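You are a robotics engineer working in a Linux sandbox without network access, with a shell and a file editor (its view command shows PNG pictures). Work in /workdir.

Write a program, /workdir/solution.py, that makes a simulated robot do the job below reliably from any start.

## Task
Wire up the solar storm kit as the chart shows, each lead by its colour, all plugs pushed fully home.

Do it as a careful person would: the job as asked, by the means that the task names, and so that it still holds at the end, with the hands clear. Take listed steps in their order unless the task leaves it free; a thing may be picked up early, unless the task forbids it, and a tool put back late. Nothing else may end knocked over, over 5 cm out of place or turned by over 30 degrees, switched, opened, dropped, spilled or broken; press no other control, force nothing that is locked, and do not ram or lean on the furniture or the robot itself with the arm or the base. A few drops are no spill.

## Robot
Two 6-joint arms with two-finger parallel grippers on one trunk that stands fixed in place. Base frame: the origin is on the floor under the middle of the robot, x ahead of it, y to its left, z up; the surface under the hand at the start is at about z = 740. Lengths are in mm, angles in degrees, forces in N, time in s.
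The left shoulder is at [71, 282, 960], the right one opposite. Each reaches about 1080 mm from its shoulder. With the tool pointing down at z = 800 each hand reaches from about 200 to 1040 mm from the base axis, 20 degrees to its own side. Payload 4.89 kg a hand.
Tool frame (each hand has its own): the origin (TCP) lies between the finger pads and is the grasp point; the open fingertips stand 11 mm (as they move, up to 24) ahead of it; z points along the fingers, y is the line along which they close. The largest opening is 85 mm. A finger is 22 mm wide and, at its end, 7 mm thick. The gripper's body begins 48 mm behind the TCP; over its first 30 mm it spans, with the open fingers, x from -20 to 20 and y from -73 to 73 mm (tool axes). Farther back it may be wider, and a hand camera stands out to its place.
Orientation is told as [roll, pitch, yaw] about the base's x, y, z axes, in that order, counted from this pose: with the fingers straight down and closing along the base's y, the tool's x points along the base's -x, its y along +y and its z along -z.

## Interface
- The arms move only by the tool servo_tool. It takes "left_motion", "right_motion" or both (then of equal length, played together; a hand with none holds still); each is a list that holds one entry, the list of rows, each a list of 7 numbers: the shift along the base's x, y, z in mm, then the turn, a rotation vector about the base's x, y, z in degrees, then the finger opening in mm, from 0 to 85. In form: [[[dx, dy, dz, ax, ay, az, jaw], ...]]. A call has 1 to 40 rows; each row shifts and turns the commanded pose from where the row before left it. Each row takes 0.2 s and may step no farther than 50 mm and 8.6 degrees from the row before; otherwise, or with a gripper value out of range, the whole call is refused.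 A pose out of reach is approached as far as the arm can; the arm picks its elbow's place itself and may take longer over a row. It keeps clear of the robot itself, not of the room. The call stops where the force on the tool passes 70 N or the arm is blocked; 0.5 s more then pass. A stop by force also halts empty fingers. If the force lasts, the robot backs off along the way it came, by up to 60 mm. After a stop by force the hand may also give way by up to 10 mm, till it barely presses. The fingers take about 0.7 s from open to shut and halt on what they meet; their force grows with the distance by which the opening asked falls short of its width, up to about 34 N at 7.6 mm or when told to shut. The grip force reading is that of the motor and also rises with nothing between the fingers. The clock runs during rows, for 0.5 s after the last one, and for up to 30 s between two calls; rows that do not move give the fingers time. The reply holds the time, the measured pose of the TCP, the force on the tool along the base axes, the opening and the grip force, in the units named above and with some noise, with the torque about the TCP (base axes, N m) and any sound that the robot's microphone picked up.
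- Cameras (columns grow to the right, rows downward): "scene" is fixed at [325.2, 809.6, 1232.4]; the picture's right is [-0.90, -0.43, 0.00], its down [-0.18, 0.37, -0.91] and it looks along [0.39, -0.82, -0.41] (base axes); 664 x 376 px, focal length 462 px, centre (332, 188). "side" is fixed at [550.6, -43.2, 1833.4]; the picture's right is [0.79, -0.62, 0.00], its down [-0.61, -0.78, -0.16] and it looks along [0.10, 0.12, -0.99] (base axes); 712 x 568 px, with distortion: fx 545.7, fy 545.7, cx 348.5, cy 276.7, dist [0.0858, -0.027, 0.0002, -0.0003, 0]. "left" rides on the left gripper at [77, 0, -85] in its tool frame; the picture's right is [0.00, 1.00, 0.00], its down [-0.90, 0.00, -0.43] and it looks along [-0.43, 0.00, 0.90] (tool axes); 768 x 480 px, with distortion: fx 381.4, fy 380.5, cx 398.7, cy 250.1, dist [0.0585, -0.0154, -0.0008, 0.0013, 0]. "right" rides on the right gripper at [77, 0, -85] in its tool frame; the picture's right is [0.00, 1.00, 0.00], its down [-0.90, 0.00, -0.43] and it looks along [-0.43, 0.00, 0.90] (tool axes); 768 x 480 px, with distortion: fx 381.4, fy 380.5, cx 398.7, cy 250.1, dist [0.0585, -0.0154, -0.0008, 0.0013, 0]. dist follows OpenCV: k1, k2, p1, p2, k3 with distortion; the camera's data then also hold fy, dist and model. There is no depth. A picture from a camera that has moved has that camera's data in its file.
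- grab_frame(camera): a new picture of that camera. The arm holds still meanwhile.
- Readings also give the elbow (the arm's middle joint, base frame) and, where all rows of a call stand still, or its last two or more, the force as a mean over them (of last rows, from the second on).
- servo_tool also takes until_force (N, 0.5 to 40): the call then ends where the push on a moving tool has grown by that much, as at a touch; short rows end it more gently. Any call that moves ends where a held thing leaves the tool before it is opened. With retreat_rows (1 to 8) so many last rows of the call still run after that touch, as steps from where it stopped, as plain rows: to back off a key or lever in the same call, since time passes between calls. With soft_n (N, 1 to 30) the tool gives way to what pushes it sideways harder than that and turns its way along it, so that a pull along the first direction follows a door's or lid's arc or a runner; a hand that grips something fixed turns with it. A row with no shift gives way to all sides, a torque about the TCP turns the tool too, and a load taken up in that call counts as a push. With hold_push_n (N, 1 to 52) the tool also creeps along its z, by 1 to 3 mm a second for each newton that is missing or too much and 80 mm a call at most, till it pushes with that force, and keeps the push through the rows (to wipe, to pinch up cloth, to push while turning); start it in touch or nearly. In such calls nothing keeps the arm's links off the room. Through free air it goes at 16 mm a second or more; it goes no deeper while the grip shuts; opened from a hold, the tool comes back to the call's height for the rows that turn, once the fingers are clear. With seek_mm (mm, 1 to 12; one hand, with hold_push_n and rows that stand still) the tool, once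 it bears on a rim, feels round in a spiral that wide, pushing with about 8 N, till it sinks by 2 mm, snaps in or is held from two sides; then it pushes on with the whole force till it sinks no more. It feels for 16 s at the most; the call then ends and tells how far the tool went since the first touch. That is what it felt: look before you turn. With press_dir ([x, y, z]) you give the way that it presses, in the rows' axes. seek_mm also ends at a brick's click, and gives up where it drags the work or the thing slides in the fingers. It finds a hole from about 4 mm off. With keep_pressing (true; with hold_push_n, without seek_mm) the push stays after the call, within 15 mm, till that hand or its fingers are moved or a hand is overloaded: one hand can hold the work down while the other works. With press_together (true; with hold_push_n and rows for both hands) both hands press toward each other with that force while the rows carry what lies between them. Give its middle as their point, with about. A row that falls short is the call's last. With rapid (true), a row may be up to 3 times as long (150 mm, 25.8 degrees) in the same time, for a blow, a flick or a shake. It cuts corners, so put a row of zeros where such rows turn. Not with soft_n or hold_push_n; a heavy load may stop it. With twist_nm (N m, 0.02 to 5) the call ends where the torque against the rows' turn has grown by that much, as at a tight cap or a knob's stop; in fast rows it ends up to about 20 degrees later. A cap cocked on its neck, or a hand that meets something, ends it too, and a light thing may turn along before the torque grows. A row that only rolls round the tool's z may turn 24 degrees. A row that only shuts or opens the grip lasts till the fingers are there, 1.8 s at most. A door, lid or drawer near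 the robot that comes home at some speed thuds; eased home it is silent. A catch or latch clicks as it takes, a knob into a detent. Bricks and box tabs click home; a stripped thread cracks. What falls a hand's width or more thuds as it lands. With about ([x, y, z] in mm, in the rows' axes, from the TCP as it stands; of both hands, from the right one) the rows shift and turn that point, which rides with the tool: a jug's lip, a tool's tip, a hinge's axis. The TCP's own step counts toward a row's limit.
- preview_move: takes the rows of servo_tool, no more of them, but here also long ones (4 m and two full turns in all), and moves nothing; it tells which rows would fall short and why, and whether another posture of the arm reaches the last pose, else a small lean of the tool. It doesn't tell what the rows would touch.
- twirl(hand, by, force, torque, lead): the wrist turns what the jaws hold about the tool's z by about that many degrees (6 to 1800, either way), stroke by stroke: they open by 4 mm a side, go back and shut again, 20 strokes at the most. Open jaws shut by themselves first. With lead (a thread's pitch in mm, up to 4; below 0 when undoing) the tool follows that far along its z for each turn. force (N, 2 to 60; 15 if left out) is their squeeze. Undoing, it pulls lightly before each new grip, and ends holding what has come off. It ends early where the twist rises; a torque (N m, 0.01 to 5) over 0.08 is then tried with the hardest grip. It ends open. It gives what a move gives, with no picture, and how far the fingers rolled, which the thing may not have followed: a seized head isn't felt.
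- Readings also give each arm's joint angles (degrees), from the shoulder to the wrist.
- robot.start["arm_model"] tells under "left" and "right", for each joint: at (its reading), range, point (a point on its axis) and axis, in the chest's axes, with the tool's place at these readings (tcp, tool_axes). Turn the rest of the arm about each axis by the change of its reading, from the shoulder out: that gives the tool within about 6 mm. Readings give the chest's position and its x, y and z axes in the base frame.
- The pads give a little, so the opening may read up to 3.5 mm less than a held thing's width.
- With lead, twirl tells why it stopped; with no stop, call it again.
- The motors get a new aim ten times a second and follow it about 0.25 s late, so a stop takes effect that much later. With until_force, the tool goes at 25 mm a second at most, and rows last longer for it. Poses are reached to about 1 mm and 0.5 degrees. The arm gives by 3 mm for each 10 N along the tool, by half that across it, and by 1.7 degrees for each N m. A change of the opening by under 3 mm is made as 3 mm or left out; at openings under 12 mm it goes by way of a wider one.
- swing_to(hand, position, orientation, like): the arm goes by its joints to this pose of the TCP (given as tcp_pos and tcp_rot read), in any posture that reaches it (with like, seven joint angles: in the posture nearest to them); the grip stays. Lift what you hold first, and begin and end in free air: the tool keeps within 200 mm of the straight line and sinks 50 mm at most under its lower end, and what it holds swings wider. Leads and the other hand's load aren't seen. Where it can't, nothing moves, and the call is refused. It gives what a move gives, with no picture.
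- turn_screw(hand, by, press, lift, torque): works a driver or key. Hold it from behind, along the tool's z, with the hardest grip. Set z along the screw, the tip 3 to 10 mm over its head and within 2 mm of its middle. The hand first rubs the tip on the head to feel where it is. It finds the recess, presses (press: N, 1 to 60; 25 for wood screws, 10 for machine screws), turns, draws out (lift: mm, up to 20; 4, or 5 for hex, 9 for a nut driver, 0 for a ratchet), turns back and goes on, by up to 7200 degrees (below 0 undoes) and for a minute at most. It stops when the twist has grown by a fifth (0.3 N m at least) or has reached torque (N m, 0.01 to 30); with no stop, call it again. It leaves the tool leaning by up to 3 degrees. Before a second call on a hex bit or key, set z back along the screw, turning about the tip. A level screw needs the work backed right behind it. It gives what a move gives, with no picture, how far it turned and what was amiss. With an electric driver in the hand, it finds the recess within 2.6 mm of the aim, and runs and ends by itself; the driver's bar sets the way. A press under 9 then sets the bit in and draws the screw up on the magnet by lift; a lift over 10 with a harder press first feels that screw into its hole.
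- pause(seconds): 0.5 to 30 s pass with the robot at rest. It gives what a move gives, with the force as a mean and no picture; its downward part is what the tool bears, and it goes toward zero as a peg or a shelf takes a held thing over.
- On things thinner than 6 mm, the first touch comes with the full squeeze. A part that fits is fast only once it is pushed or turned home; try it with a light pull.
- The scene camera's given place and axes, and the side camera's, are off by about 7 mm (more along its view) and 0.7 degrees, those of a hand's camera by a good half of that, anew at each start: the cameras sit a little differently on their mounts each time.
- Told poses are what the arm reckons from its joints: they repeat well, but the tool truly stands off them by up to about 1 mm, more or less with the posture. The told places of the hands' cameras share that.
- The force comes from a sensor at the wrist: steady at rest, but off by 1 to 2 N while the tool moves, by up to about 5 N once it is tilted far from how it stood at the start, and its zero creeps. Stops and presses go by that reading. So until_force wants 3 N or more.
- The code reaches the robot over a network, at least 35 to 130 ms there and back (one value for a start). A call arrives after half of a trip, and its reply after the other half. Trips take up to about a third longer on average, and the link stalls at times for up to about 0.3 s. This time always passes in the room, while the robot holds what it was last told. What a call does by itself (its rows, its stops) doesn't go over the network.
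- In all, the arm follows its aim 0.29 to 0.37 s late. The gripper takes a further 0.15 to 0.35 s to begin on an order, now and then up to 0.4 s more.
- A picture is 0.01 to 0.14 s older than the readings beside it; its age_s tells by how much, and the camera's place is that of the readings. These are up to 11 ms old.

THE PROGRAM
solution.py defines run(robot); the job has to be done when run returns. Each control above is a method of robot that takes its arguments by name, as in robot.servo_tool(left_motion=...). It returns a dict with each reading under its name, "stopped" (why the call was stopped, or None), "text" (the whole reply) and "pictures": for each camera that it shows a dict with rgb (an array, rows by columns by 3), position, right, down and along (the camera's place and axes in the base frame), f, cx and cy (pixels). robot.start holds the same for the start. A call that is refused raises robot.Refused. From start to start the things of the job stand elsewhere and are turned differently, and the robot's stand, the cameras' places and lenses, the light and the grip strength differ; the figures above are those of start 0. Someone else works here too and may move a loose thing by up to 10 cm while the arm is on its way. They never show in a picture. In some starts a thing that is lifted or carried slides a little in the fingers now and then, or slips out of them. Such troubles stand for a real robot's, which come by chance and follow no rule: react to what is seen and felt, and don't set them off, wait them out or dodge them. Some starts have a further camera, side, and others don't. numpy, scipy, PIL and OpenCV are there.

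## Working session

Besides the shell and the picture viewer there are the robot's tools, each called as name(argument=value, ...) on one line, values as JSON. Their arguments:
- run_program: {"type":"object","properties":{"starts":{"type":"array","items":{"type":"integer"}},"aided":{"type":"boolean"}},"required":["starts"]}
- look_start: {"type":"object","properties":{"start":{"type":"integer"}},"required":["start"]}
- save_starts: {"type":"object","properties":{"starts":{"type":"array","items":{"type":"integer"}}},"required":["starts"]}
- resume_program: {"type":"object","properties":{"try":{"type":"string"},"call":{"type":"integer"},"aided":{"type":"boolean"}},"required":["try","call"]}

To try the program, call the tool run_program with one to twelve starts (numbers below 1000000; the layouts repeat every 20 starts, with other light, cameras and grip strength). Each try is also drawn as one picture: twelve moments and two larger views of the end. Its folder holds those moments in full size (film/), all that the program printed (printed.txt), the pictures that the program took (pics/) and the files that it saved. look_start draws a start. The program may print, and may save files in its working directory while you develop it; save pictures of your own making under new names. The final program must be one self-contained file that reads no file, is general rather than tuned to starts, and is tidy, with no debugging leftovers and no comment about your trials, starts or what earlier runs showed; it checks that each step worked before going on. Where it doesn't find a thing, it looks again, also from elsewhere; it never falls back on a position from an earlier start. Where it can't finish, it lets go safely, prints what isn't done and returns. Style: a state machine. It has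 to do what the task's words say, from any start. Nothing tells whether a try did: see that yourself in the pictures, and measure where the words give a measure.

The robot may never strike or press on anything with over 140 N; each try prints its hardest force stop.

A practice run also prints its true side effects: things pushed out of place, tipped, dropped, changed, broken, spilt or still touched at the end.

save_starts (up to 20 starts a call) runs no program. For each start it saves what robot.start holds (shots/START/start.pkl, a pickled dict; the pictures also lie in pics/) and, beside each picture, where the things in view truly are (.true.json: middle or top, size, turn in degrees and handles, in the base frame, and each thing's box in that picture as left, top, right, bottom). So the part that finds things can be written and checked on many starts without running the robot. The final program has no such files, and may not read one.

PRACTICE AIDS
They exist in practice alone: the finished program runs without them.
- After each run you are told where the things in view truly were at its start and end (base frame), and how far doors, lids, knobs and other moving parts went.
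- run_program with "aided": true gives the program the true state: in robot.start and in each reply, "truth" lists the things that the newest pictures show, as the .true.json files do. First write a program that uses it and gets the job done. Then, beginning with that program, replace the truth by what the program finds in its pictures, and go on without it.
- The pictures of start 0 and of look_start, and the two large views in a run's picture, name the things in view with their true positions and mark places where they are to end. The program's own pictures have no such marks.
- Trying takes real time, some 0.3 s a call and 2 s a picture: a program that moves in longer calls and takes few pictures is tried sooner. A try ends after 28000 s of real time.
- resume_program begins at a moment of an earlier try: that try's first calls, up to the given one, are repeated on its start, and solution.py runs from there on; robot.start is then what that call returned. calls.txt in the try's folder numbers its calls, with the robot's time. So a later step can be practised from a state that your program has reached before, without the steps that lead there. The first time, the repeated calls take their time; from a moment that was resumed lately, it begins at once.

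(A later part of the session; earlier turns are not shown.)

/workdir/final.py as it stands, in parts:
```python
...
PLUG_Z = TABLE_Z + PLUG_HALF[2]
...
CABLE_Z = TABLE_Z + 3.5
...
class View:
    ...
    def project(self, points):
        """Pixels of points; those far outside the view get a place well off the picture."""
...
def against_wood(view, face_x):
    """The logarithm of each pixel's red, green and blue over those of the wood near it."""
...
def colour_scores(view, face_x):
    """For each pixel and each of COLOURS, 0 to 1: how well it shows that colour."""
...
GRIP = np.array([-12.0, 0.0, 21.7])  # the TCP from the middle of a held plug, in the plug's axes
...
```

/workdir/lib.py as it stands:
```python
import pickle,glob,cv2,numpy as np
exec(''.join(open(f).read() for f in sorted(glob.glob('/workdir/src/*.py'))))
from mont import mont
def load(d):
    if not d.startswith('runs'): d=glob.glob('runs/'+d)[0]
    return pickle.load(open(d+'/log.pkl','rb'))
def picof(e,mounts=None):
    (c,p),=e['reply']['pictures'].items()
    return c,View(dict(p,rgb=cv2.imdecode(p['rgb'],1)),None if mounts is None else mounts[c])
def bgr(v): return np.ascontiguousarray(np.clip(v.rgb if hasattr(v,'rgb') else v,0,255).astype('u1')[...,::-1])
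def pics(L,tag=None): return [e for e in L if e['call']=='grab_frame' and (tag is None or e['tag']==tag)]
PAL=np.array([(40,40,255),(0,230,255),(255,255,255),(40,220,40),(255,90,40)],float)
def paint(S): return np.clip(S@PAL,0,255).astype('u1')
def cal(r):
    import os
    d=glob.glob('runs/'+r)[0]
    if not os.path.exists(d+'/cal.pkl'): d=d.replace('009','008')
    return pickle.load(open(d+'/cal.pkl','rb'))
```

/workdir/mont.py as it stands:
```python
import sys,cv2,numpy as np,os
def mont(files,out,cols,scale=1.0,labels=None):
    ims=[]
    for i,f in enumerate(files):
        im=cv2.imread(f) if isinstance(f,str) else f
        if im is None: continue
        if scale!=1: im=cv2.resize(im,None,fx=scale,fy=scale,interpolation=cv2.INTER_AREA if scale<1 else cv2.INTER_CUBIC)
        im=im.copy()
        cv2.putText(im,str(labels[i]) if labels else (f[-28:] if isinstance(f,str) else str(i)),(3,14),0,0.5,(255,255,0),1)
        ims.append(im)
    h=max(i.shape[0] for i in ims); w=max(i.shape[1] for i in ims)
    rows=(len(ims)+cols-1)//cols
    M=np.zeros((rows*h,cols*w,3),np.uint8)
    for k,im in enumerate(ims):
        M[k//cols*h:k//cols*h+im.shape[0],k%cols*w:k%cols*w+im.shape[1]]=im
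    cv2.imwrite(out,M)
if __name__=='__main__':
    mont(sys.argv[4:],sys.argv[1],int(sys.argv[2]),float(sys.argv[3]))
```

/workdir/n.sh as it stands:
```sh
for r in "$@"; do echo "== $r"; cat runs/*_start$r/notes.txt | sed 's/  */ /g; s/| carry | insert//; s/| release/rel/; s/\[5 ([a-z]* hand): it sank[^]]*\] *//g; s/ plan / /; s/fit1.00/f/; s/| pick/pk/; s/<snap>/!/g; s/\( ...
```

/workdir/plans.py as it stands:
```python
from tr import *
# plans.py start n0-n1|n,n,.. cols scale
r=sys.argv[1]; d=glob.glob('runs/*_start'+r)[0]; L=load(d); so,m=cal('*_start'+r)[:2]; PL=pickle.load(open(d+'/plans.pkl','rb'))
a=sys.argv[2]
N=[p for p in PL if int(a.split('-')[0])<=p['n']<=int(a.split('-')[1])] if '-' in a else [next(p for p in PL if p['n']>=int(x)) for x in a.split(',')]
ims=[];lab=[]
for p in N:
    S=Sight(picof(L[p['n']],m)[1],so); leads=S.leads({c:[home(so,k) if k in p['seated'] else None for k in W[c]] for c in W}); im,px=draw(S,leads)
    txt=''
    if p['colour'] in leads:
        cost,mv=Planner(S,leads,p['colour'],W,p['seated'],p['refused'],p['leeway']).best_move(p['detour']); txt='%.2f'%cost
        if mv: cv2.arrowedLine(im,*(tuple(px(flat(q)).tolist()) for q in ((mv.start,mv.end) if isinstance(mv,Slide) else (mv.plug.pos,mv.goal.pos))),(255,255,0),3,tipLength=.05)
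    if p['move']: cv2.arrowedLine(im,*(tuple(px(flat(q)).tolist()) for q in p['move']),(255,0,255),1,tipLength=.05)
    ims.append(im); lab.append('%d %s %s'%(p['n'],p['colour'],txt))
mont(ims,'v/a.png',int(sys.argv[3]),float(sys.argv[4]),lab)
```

View /workdir/runs/013_start170/film.png

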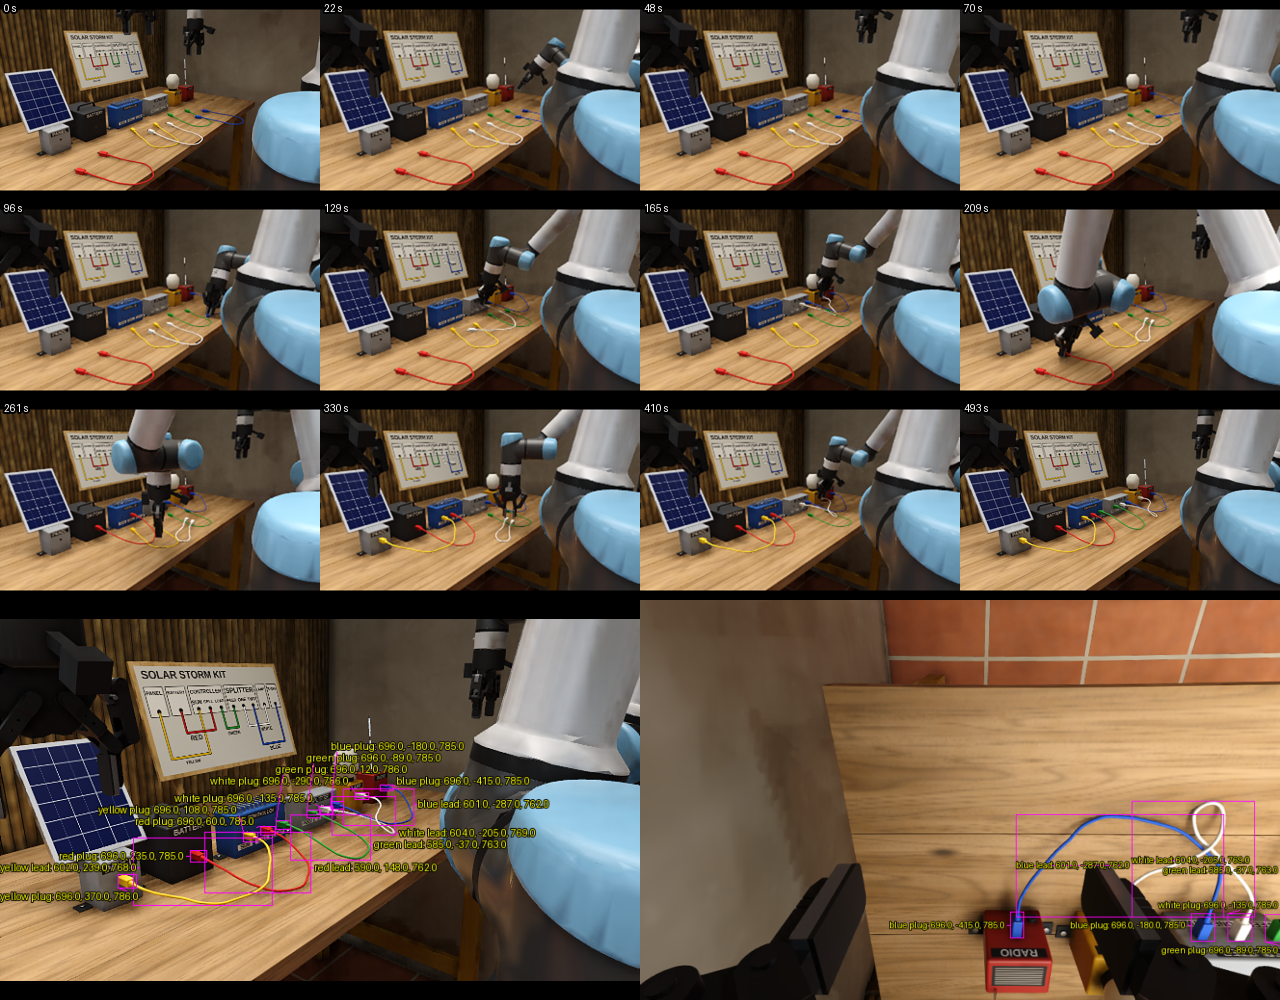

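```bash
cd /workdir && cat lg.py | head -20; python lg.py 013_start170 83-114 | cut -c1-210; cat > q.py <<'E'
from lib import *
L=load('013_start170'); ims=[];lab=[]
for n in range(80,118):
    if L[n]['call']=='grab_frame': ims.append(bgr(picof(L[n])[1])); lab.append('%d %s'%(n,L[n]['tag']))
mont(ims,'v/a.png',3,0.8,lab)
E
python q.py
```

```text
from lib import *
import sys
L=load(sys.argv[1]); a,b=map(int,sys.argv[2].split('-'))
for n in range(a,b+1):
    e=L[n]; r=e['reply']; k=e['args']
    if e['call']!='servo_tool': print(n,e['tag'],e['call']); continue
    s='left' if 'left_motion' in k else 'right'; rows=np.array(k[s+'_motion'][0])
    print(n,e['tag'],s[0],len(rows),rows[:,:6].sum(0).round().astype(int),rows[-1,6],'->',np.round(r[s+'_tcp_pos']).astype(int),np.round(r[s+'_tcp_rot']).astype(int),'F',np.round(r[s+'_contact_force']).astype(int),'o',r[s+'_opening'],(r['stopped'] or '')[:110],*([l for l in r['text'].splitlines() if 'short' in l or 'reach' in l or 'near' in l][:1] if not r['stopped'] else []))
83 pick white grab_frame
84 pick white r 1 [ -1   1 -17   0   0   0] 22.0 -> [581  63 797] [  0 -19  41] F [ 0  0 -1] o 21.6 
85 pick white r 6 [  0   0 -28   0   0   0] 22.0 -> [581  63 770] [  0 -19  41] F [ 0  0 -1] o 21.6 
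86 pick white r 1 [0 0 0 0 0 0] 0.0 -> [581  63 770] [  0 -19  41] F [ 0 -1 -1] o 13.2 
87 pick white r 2 [ 0  0 -5  0  0  0] 0.0 -> [581  63 770] [  0 -19  41] F [-3 -2  9] o 13.2 
88 carry white r 18 [  85 -351   47    0    0  -40] 0.0 -> [ 666 -288  811] [  0 -19   0] F [-2  0 -1] o 12.7 
89 insert white r 26 [32  0  0  0  0  0] 0.0 -> [ 678 -287  812] [  0 -18   0] F [-2  0 -2] o 12.7 stopped in row 18 (right hand): the force on the tool changed by as much as was asked; the commanded pose now 
90 insert white r 2 [0 0 0 0 0 0] 0.0 -> [ 677 -287  812] [  0 -19   0] F [-6  0 -1] o 12.7 
91 insert white r 19 [24  0  0  0  0  0] 0.0 -> [ 678 -287  812] [  0 -18   0] F [-4  0 -2] o 12.7 stopped in row 11 (right hand): the force on the tool changed by as much as was asked; the commanded pose now 
92 insert white r 2 [-3  0 -4  0 -6  0] 0.0 -> [ 675 -287  808] [  0 -24   0] F [-4  0 -2] o 12.7 
93 insert white r 19 [23  0  0  0  0  0] 0.0 -> [ 676 -287  808] [  0 -24   0] F [-3  0 -2] o 12.7 stopped in row 11 (right hand): the force on the tool changed by as much as was asked; the commanded pose now 
94 insert white r 2 [-2  0 -4  0 -6  0] 0.0 -> [ 674 -287  805] [  0 -30   0] F [-4  0 -2] o 12.7 
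95 insert white r 19 [23  0  0  0  0  0] 0.0 -> [ 675 -287  804] [  0 -30   0] F [-2  0 -2] o 12.7 stopped in row 11 (right hand): the force on the tool changed by as much as was asked; the commanded pose now 
96 insert white r 4 [ 7  0 10  0 17  0] 0.0 -> [ 681 -288  814] [  0 -13   0] F [-5 -1 -3] o 12.7 
97 insert white r 18 [22  0  0  0  0  0] 0.0 -> [ 682 -288  814] [  0 -12   0] F [-3  0 -1] o 12.7 stopped in row 10 (right hand): the force on the tool changed by as much as was asked; the commanded pose now 
98 release white r 1 [0 0 0 0 0 0] 26.0 -> [ 682 -288  814] [  0 -12   0] F [ 0 -1 -2] o 25.9 
99 release white r 3 [-16   0  50   0   0   0] 26.0 -> [ 666 -287  864] [  0 -12   0] F [ 1  0 -1] o 25.9 
100 release white grab_frame
101 plan white r 10 [-213  121  215    0    8    0] 85.0 -> [ 453 -167 1080] [ 0 -3  0] F [1 0 0] o 85.3 
102 plan white grab_frame
103 slide white r 8 [  88   32 -269   -1    3   40] 26.0 -> [ 540 -135  810] [ 0  0 40] F [1 0 0] o 26.5 
104 slide white grab_frame
105 slide white r 1 [ -4   4 -20   0   0   0] 26.0 -> [ 537 -131  790] [ 0  0 40] F [1 0 0] o 26.5 
106 slide white r 5 [  0   0 -25   0   0   0] 26.0 -> [ 537 -131  765] [ 0  0 40] F [ 1 -1 -1] o 26.5 
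107 slide white r 1 [0 0 0 0 0 0] 0.0 -> [ 537 -131  765] [ 0  0 40] F [ 2 -1 -1] o 2.7 
108 slide white r 8 [  4 131  14   0   0 -26] 0.0 -> [541   0 779] [ 0  0 14] F [ 2 -2 -1] o 2.7 
109 slide white r 3 [  0   0 -13   0   0   0] 0.0 -> [541   0 766] [ 0  0 14] F [ 2 -2  0] o 2.7 
110 slide white r 1 [0 0 0 0 0 0] 26.0 -> [541   0 766] [ 0  0 14] F [ 1 -1  0] o 25.9 
111 plan white r 10 [-88 -96 313   0  -3 -14] 85.0 -> [518 -50 947] [ 5 -4 13] F [ 0 -1 -4] o 85.3 stopped in row 8 (right hand): the force on the tool passed its limit at 81 N (the readings are from after the
112 plan white grab_frame
113 plan white r 4 [-11  23 103  -6   7 -13] 85.0 -> [ 503  -27 1056] [-3  4 -2] F [ 1 -1  0] o 85.3 
114 plan white r 2 [0 0 0 0 0 0] 85.0 -> [ 504  -27 1056] [-3  4 -2] F [1 0 0] o 85.3 
```

View /workdir/v/a.png

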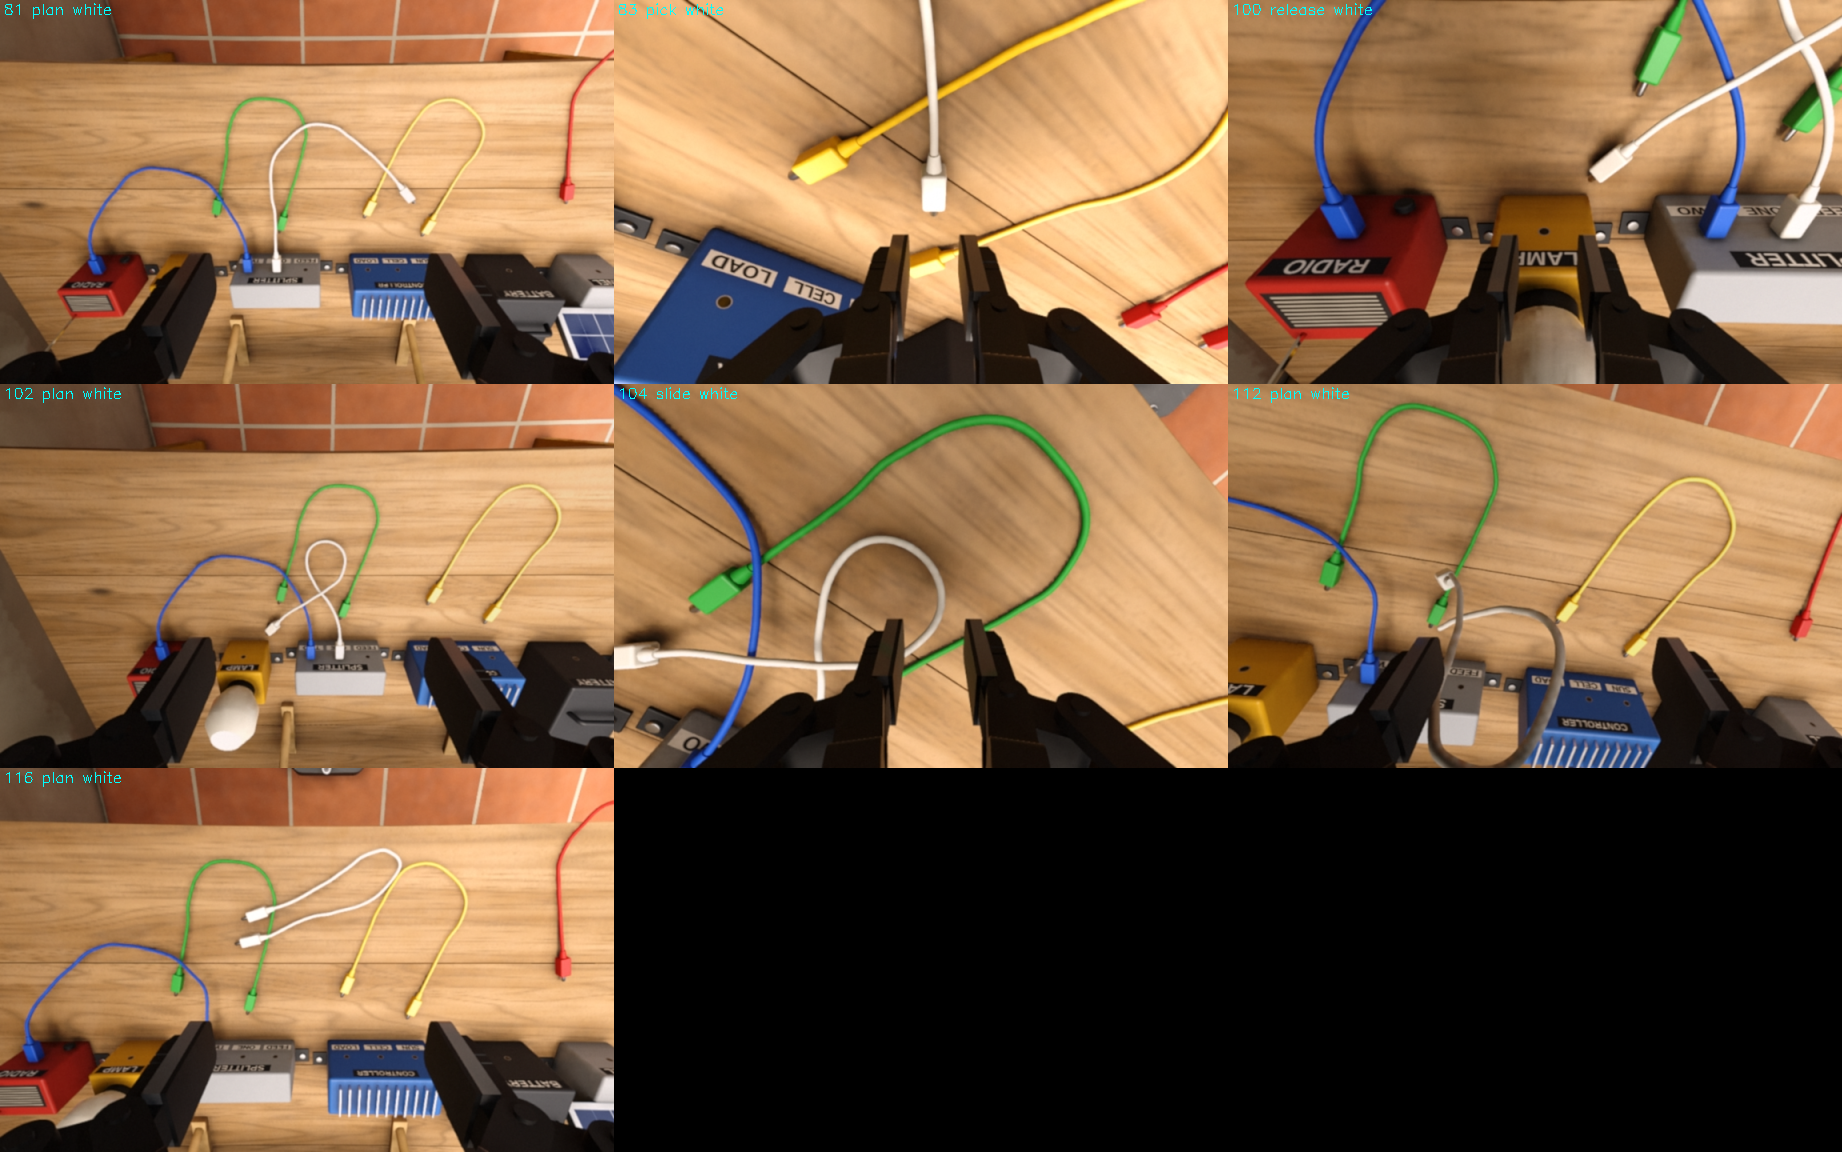

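```bash
cd /workdir && cat > stat2.py <<'E'
from lib import *
import sys
rows=[]
for d in sorted(glob.glob('runs/01[2-9]_*')):
    L=load(d); so,m=pickle.load(open(d+'/cal.pkl','rb'))
    for n,e in enumerate(L):
        if not e['tag'].startswith('carry') or L[n-1]['tag'].startswith('carry') or not L[n+1]['tag'].startswith('insert'): continue
        s='left' if 'left_motion' in e['args'] else 'right'; P=lambda k:np.array(L[k]['reply'][s+'_tcp_pos']); F=lambda k:np.array(L[k]['reply'][s+'_contact_force'])
        low=P(n-3)[2]-PLUG_Z-GRIP[2]; gz=P(n-2)[2]-PLUG_Z-GRIP[2]; pz=P(n-1)[2]-PLUG_Z-GRIP[2]
        k=abs(so[:,1]-P(n)[1]).argmin(); err=P(n)-so[k]+[32,0,0]-GRIP; e2=P(n+1)-so[k]+[14,0,0]-GRIP
        snap='snap' in L[n+1]['reply']['text']; cnt=sum(x['tag'].startswith('insert') for x in L[n+1:n+12])
        rows.append((d[-3:],n,s[0],k,low,gz,pz,F(n-1)[2],L[n-2]['reply'][s+'_opening'],err[1],err[2],e2[0]+10,e2[1],e2[2],L[n]['reply'][s+'_tcp_rot'][1],snap,cnt))
A=np.array([r[4:] for r in rows],float); ok=A[:,-2]>0
print(len(A),ok.sum()); print('low gz pz Fz open | ey ez | depth ey ez pitch')
print('ok mean',A[ok].mean(0).round(1)[:-2]); print('ok sd',A[ok].std(0).round(1)[:-2]); print('ok max',A[ok].max(0).round(1)[:-2]);print('ok min',A[ok].min(0).round(1)[:-2])
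for r in rows:
    if not r[-2]: print('%s %3d %s #%d  %4.1f %4.1f %4.1f F%4.1f o%4.1f | %4.1f %4.1f | %4.1f %4.1f %4.1f %5.1f %s %d'%r)
rel=A[:,10-1]-A[:,1]
for lo,hi in ((-9,0),(0,.7),(.7,1.4),(1.4,2.1),(2.1,9)):
    q=(rel>=lo)&(rel<hi); print('z over grip',lo,hi,q.sum(),(~ok[q]).sum())
E
python stat2.py
```

```text
202 174
low gz pz Fz open | ey ez | depth ey ez pitch
ok mean [ -0.1  -0.1  -0.2  11.3  12.9  -0.3   0.9   9.   -0.    0.6 -18.4]
ok sd [0.6 0.6 0.6 1.5 0.2 0.9 0.7 1.5 0.6 0.7 0.3]
ok max [  1.3   1.4   1.3  15.4  13.3   2.    3.6  12.2   1.4   2.3 -17.7]
ok min [ -1.8  -1.6  -1.7   7.4  12.7  -2.6  -0.8   4.7  -1.6  -1.7 -19.3]
140  82 r #8   0.3  0.3  0.0 F 9.0 o13.2 | -0.2  0.5 |  8.1  0.2  1.2 -18.4 False 3
142  50 r #5  -0.1 -0.2 -0.3 F11.6 o13.2 |  1.1  0.8 | -3.0  1.5  1.0 -18.6 False 2
142  77 r #7  -0.7 -0.8 -0.9 F11.4 o13.2 |  2.0  0.5 | -0.9  1.9 -0.0 -18.5 False 4
142 106 r #8  -0.6 -0.6 -0.8 F 8.5 o12.8 |  1.8  0.0 |  2.1  2.2 -0.6 -18.7 False 6
142 161 l #1  -0.2 -0.2 -0.4 F12.9 o13.2 |  1.9  0.6 |  0.5  1.6  0.4 -19.0 False 2
148  99 r #6   1.9  0.8  0.6 F 9.1 o13.0 |  0.5  4.5 |  1.7  1.2  4.5 -18.5 False 4
148 165 l #0   1.5  1.5  1.5 F14.5 o13.0 |  0.7  4.2 |  0.5  0.4  4.4 -18.8 False 2
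152  76 r #9  -0.2 -0.2 -0.2 F11.1 o12.9 |  2.0  1.2 | -1.6  1.9  0.7 -18.8 False 2
152 153 r #6  -0.5 -0.5 -0.5 F10.5 o12.9 |  1.2  0.7 | -2.2  1.9  0.9 -18.6 False 4
160  76 r #8   0.2  0.2 -0.1 F 7.1 o12.7 | -1.0  2.3 |  6.9  0.2  1.0 -18.6 False 5
164 100 l #3   0.3  0.3  0.3 F12.1 o12.9 | -1.3  1.1 |  4.2 -0.7  0.7 -18.3 False 3
166  36 l #3   0.7  0.8  0.8 F12.5 o12.8 | -2.1  1.0 |  0.7 -2.2  1.3 -18.3 False 2
166  73 l #2  -0.2 -0.3 -0.7 F12.2 o12.8 | -1.0  1.0 |  6.3  0.9  1.1 -18.9 False 3
170  88 r #8   1.6  1.6  1.3 F 9.2 o13.2 |  1.0  3.9 |  4.0  1.4  4.0 -18.7 False 9
170 143 l #1   2.2  2.2  2.1 F13.0 o13.2 |  0.4  5.5 |  3.4  0.7  5.7 -18.6 False 5
170 219 r #6   0.0 -0.9 -0.9 F10.0 o12.7 |  0.6  1.0 | -0.6  1.0  1.1 -18.1 False 2
170 256 r #4   1.5  1.5  1.5 F11.0 o12.7 |  0.5  3.6 |  1.1 -0.1  1.7 -18.6 False 2
172  47 l #2  -0.1 -0.3 -0.3 F 9.6 o12.8 | -1.7  0.9 | -3.1 -1.3  2.0 -18.0 False 2
172 114 r #7  -0.9 -0.8 -0.9 F12.1 o12.8 | -0.7  0.2 | -3.4 -0.3  1.2 -18.8 False 2
172 153 r #8   0.4  0.4  0.4 F10.9 o12.8 | -0.1  1.0 |  0.4 -0.2  2.3 -18.0 False 2
172 191 l #3  -1.1 -1.0 -1.0 F13.7 o12.8 | -0.8 -0.6 | -3.7 -0.2  0.1 -18.3 False 2
173  60 l #0   1.0  1.0  1.0 F 9.1 o13.3 | -1.5  2.3 |  0.9 -1.3  1.5 -18.5 False 2
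173 125 l #3   0.9  0.9  0.9 F11.6 o12.7 |  0.1  2.7 |  8.3  0.9  1.3 -18.9 False 3
174  89 r #8   0.3  0.2  0.2 F 9.6 o13.3 |  1.4  0.9 |  6.8 -0.8  1.4 -18.9 False 3
174 106 r #6  -0.2 -0.2 -0.4 F 8.8 o12.8 | -0.4  0.6 |  5.9 -0.8  1.2 -18.2 False 3
175 187 l #2  -1.2 -1.1 -1.2 F11.9 o12.9 | -2.4 -0.2 |  1.4 -2.7 -0.2 -18.8 False 2
176 167 l #0  -0.2 -0.2 -0.5 F 8.9 o12.8 |  1.4  1.2 |  6.1 -0.8  1.8 -18.6 False 5
178 112 r #6   0.6  0.6  0.6 F11.0 o12.8 |  0.6  1.7 |  8.4  0.2  1.0 -18.8 False 3
z over grip -9 0 21 0
z over grip 0 0.7 71 8
z over grip 0.7 1.4 72 10
z over grip 1.4 2.1 32 5
z over grip 2.1 9 6 5
```

```bash
cd /workdir && W=150 sh n.sh 175 176 178 164 165 | grep -v 'pk f/[0123] g1[23].[0-9]  ! push[0-9.]* rel [0-9]:-*[012].[0-9] *$' | grep -v 'finish\|inspect'
```

```text
== 175
23 43s - survey y w<y g b r 
28 45s Y {163,26@13 140,-74@11 u:} 2.70 slide^ 238,8>332,25 | slide low1.3 g3.3 
38 63s Y {253,34@9 174,-57@2 u:} 1.26 174,-57>135,49@37 
40 70s B {136,-323@-38 194,-405@-36 u:} 0.07 194,-405>#9 
95 162s W {33,103@-5 43,0@-5 u:} 0.97 slide 215,43>280,6 | slide low5.0 
102 173s W {32,103@-5 44,0@-5 u:} 1.28 slide 219,73>284,36 | slide g2.6 low2.3 
165 291s Y {181,-42@-24 187,-35@146? u:} 5.52 slide 275,-5>227,265 | slide g3.3 
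179 308s Y {204,164@-82 236,84@-61 u:} 0.24 236,84>#2 pk f/3 g12.9  push1.6 ! feel10.4(1.6,2.0) rel 2:-1.4 
193 336s Y {153,156@33 in u:} 1.27 slide 218,105>291,92 | slide g2.6 
203 351s Y {223,124@51 in u:} 0.01 223,124>#0 pk fit0.99/3 g12.9  ! push6.5 rel 0:-0.9 
== 176
23 44s - survey y<w w g b r 
94 168s W {111,-52@65 in u:} 0.06 111,-52>#6 pk fit0.90/2 low9.7 
101 179s W {112,-53@64 in u:} 0.95 slide 141,-108>189,-135 | slide g1.9 
111 195s W {151,-84@70 in u:} 1.96 slide^ 207,-212>285,-346 | slide g3.1 
121 215s W {239,-216@78 in u:} 0.11 239,-216>#6 pk fit0.93/1 g12.8  ! push10.6 rel 6:-1.0 
134 244s Y {127,30@15 101,-72@15 u:} 0.90 127,30>54,117@34 pk f/1 g12.8 | set_down 
159 287s Y {41,110@4 in u:} 0.00 41,110>#0 pk f/1 g12.8  push6.2 push9.0 ! push11.8 rel 0:-0.2 
176 321s G {153,-148@27 108,-239@25 u:w} 1.10 slide 280,-212>380,-93 | slide low1.2 g1.2 
== 178
23 43s - survey y w g b r 
54 91s R {105,300@32 48,214@31 u:y} 0.96 slide 209,141>321,7 | slide g2.1 
104 177s W {100,-59@65 in u:} 0.06 100,-59>#6 pk f/2 g12.8  push8.4 ! push11.3 rel 6:-1.8 
119 204s G {111,-183@9 94,-285@8 u:w} 0.99 slide 281,-232>399,-133 | slide g2.3 
155 266s B {110,-370@-6 123,-471@-6 u:} 0.71 slide 282,-372>334,-391 | slide g2.3 
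178 303s B {150,-352@41 in u:} 0.93 slide 179,-379>212,-391 | slide g2.7 
== 164
23 44s - survey y<w w g<w b r 
28 49s B {49,-289@-38 111,-371@-36 u:} 0.69 slide 217,-213>223,-179 | slide g3.0 low2.1 
39 63s B {70,-267@-47 139,-341@-41 u:} 0.05 70,-267>#7 pk f/4 g12.9  ! push7.2 rel 7:-0.4 
91 157s R {139,316@16 110,218@16 u:} 0.16 110,218>#3 pk f/2 g12.9  push4.0 ! push10.3 rel 3:-2.0 
120 207s Y {127,73@-16 156,-26@-14 u:r} 1.63 slide 244,111>164,332 | slide g3.0 
156 275s G {64,-70@5 52,-172@5 u:} 0.69 slide 236,-112>266,-95 | slide g3.4 
167 291s G {100,-65@-4 95,-169@1 u:} 0.04 95,-169>#5 pk f/1 low-1.3 g12.9  ! push8.0 rel 5:-0.4 
== 165
23 44s - survey y w<g g b r 
81 141s W {120,6@1 123,-97@3 u:g} 1.22 slide 259,4>337,138 | slide g2.3 
91 157s W {209,69@-30 173,-38@-28 u:} 1.63 slide 266,5>327,-67 | slide g2.6 
114 195s W {in 202,38@79 u:} 0.11 202,38>#8 pk fit0.98/1 g12.9  ! push7.8 rel 8:-0.9 
154 267s Y {95,180@-11 118,80@-12 u:} 0.78 slide 269,195>316,277 | slide g2.3 
```

```bash
cd /workdir && python plans.py 175 28,38,95,102,165,179,193,203 4 0.7; cp v/a.png v/b.png;  python plans.py 176 80,94,101,111 4 0.7; python -c "
import cv2,numpy as np
cv2.imwrite('v/a.png',np.vstack([cv2.imread('v/b.png'),cv2.imread('v/a.png')]))"
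```

```text
(no output)
```

View /workdir/v/a.png

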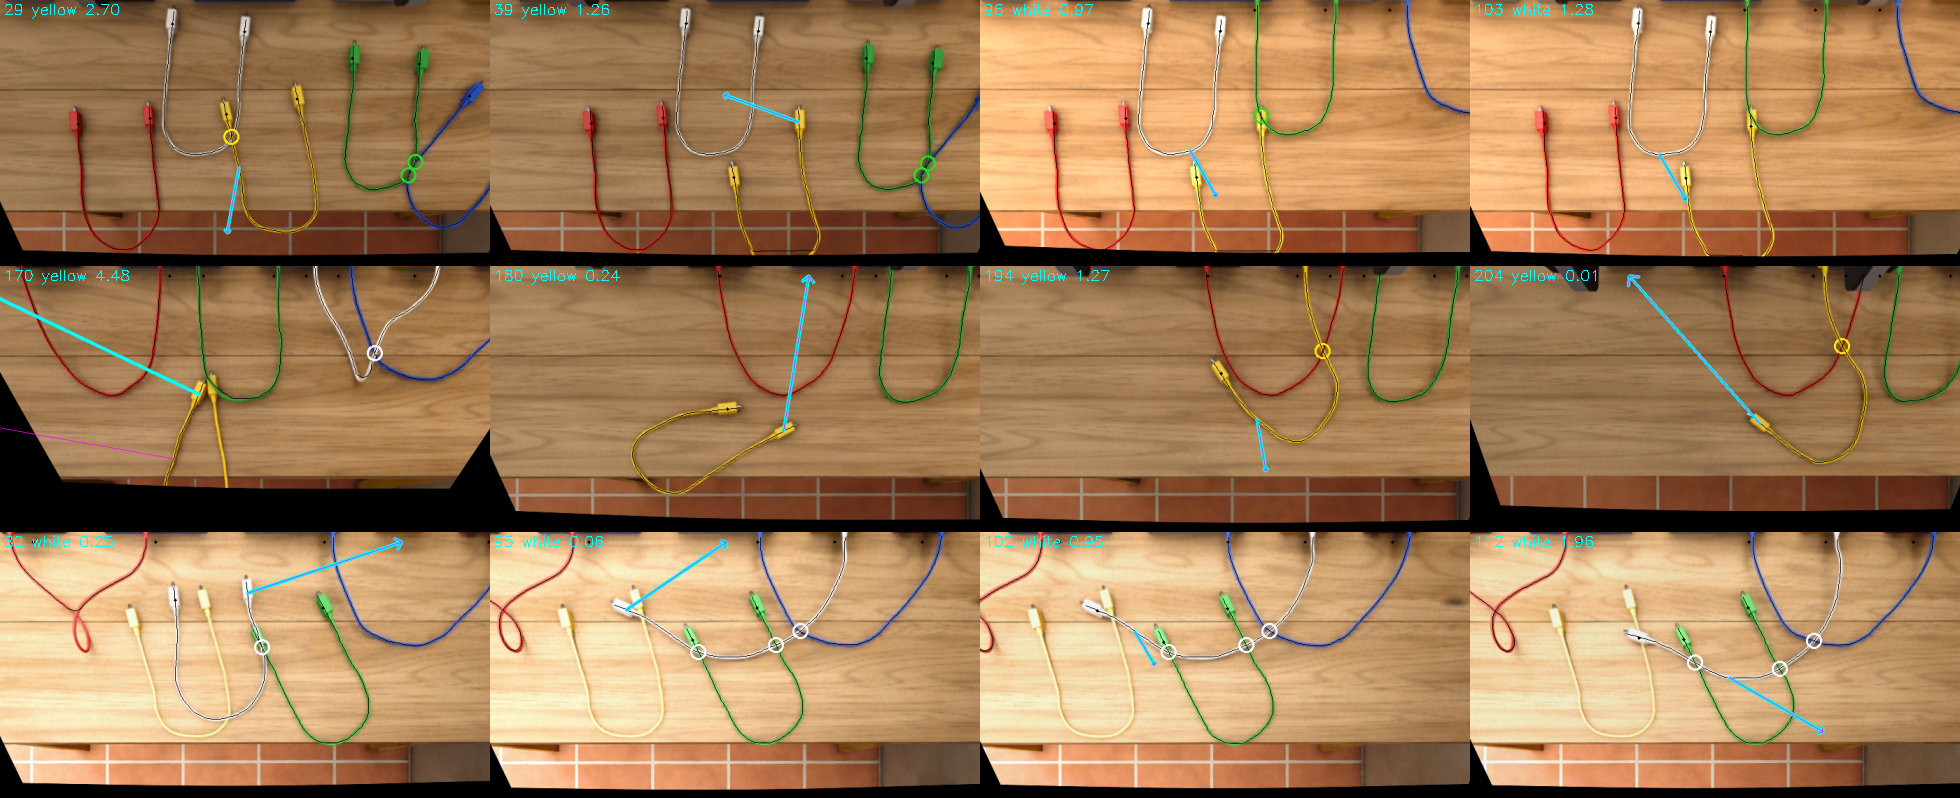

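```bash
cd /workdir && cat > q.py <<'E'
from lib import *
L=load('013_start176'); so,m=cal('013_start176'); ims=[];lab=[]
for n in (95,97,135):
    n=next(k for k in range(n,len(L)) if L[k]['call']=='grab_frame'); c,v=picof(L[n],m); sc=colour_scores(v,so[:,0].mean())
    ims+=[bgr(v)[:400],paint(sc)[:400]]; lab+=['%d %s %s'%(n,L[n]['tag'],c),'']
    if n==95:
        A=against_wood(v,so[:,0].mean()); X=so[:,0].mean(); cy=so[3,1]
        for d in (130,200,250):
            ys=np.arange(-110,60,1.); u=v.project(np.c_[np.full(len(ys),X-d),cy+ys,np.full(len(ys),CABLE_Z+3)]).round().astype(int)
            g=A[u[:,1],u[:,0],1]
            for k in np.argsort(-g)[:60:20]: print(d,ys[k],v.rgb[u[k,1],u[k,0]].astype(int).tolist(),[round(float(x),2) for x in A[u[k,1],u[k,0]]],v.rgb[u[k,1],u[k,0]+14].astype(int).tolist())
mont(ims,'v/a.png',2,1.0,lab)
E
python q.py
```

```text
130 -91.0 [255, 255, 250] [0.08, 0.23, 0.47] [216, 175, 122]
130 26.0 [255, 244, 177] [0.03, 0.13, 0.1] [206, 159, 103]
130 -51.0 [239, 203, 154] [-0.04, -0.07, -0.1] [242, 217, 169]
200 9.0 [255, 254, 206] [0.03, 0.15, 0.2] [251, 220, 169]
200 -80.0 [251, 220, 170] [0.01, 0.02, 0.02] [250, 218, 170]
200 -45.0 [249, 221, 170] [0.0, 0.01, -0.0] [247, 215, 165]
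250 -105.0 [255, 252, 195] [0.03, 0.13, 0.12] [251, 223, 177]
250 19.0 [250, 244, 204] [0.01, 0.09, 0.15] [252, 243, 201]
250 33.0 [252, 243, 201] [0.01, 0.07, 0.11] [245, 233, 191]
```

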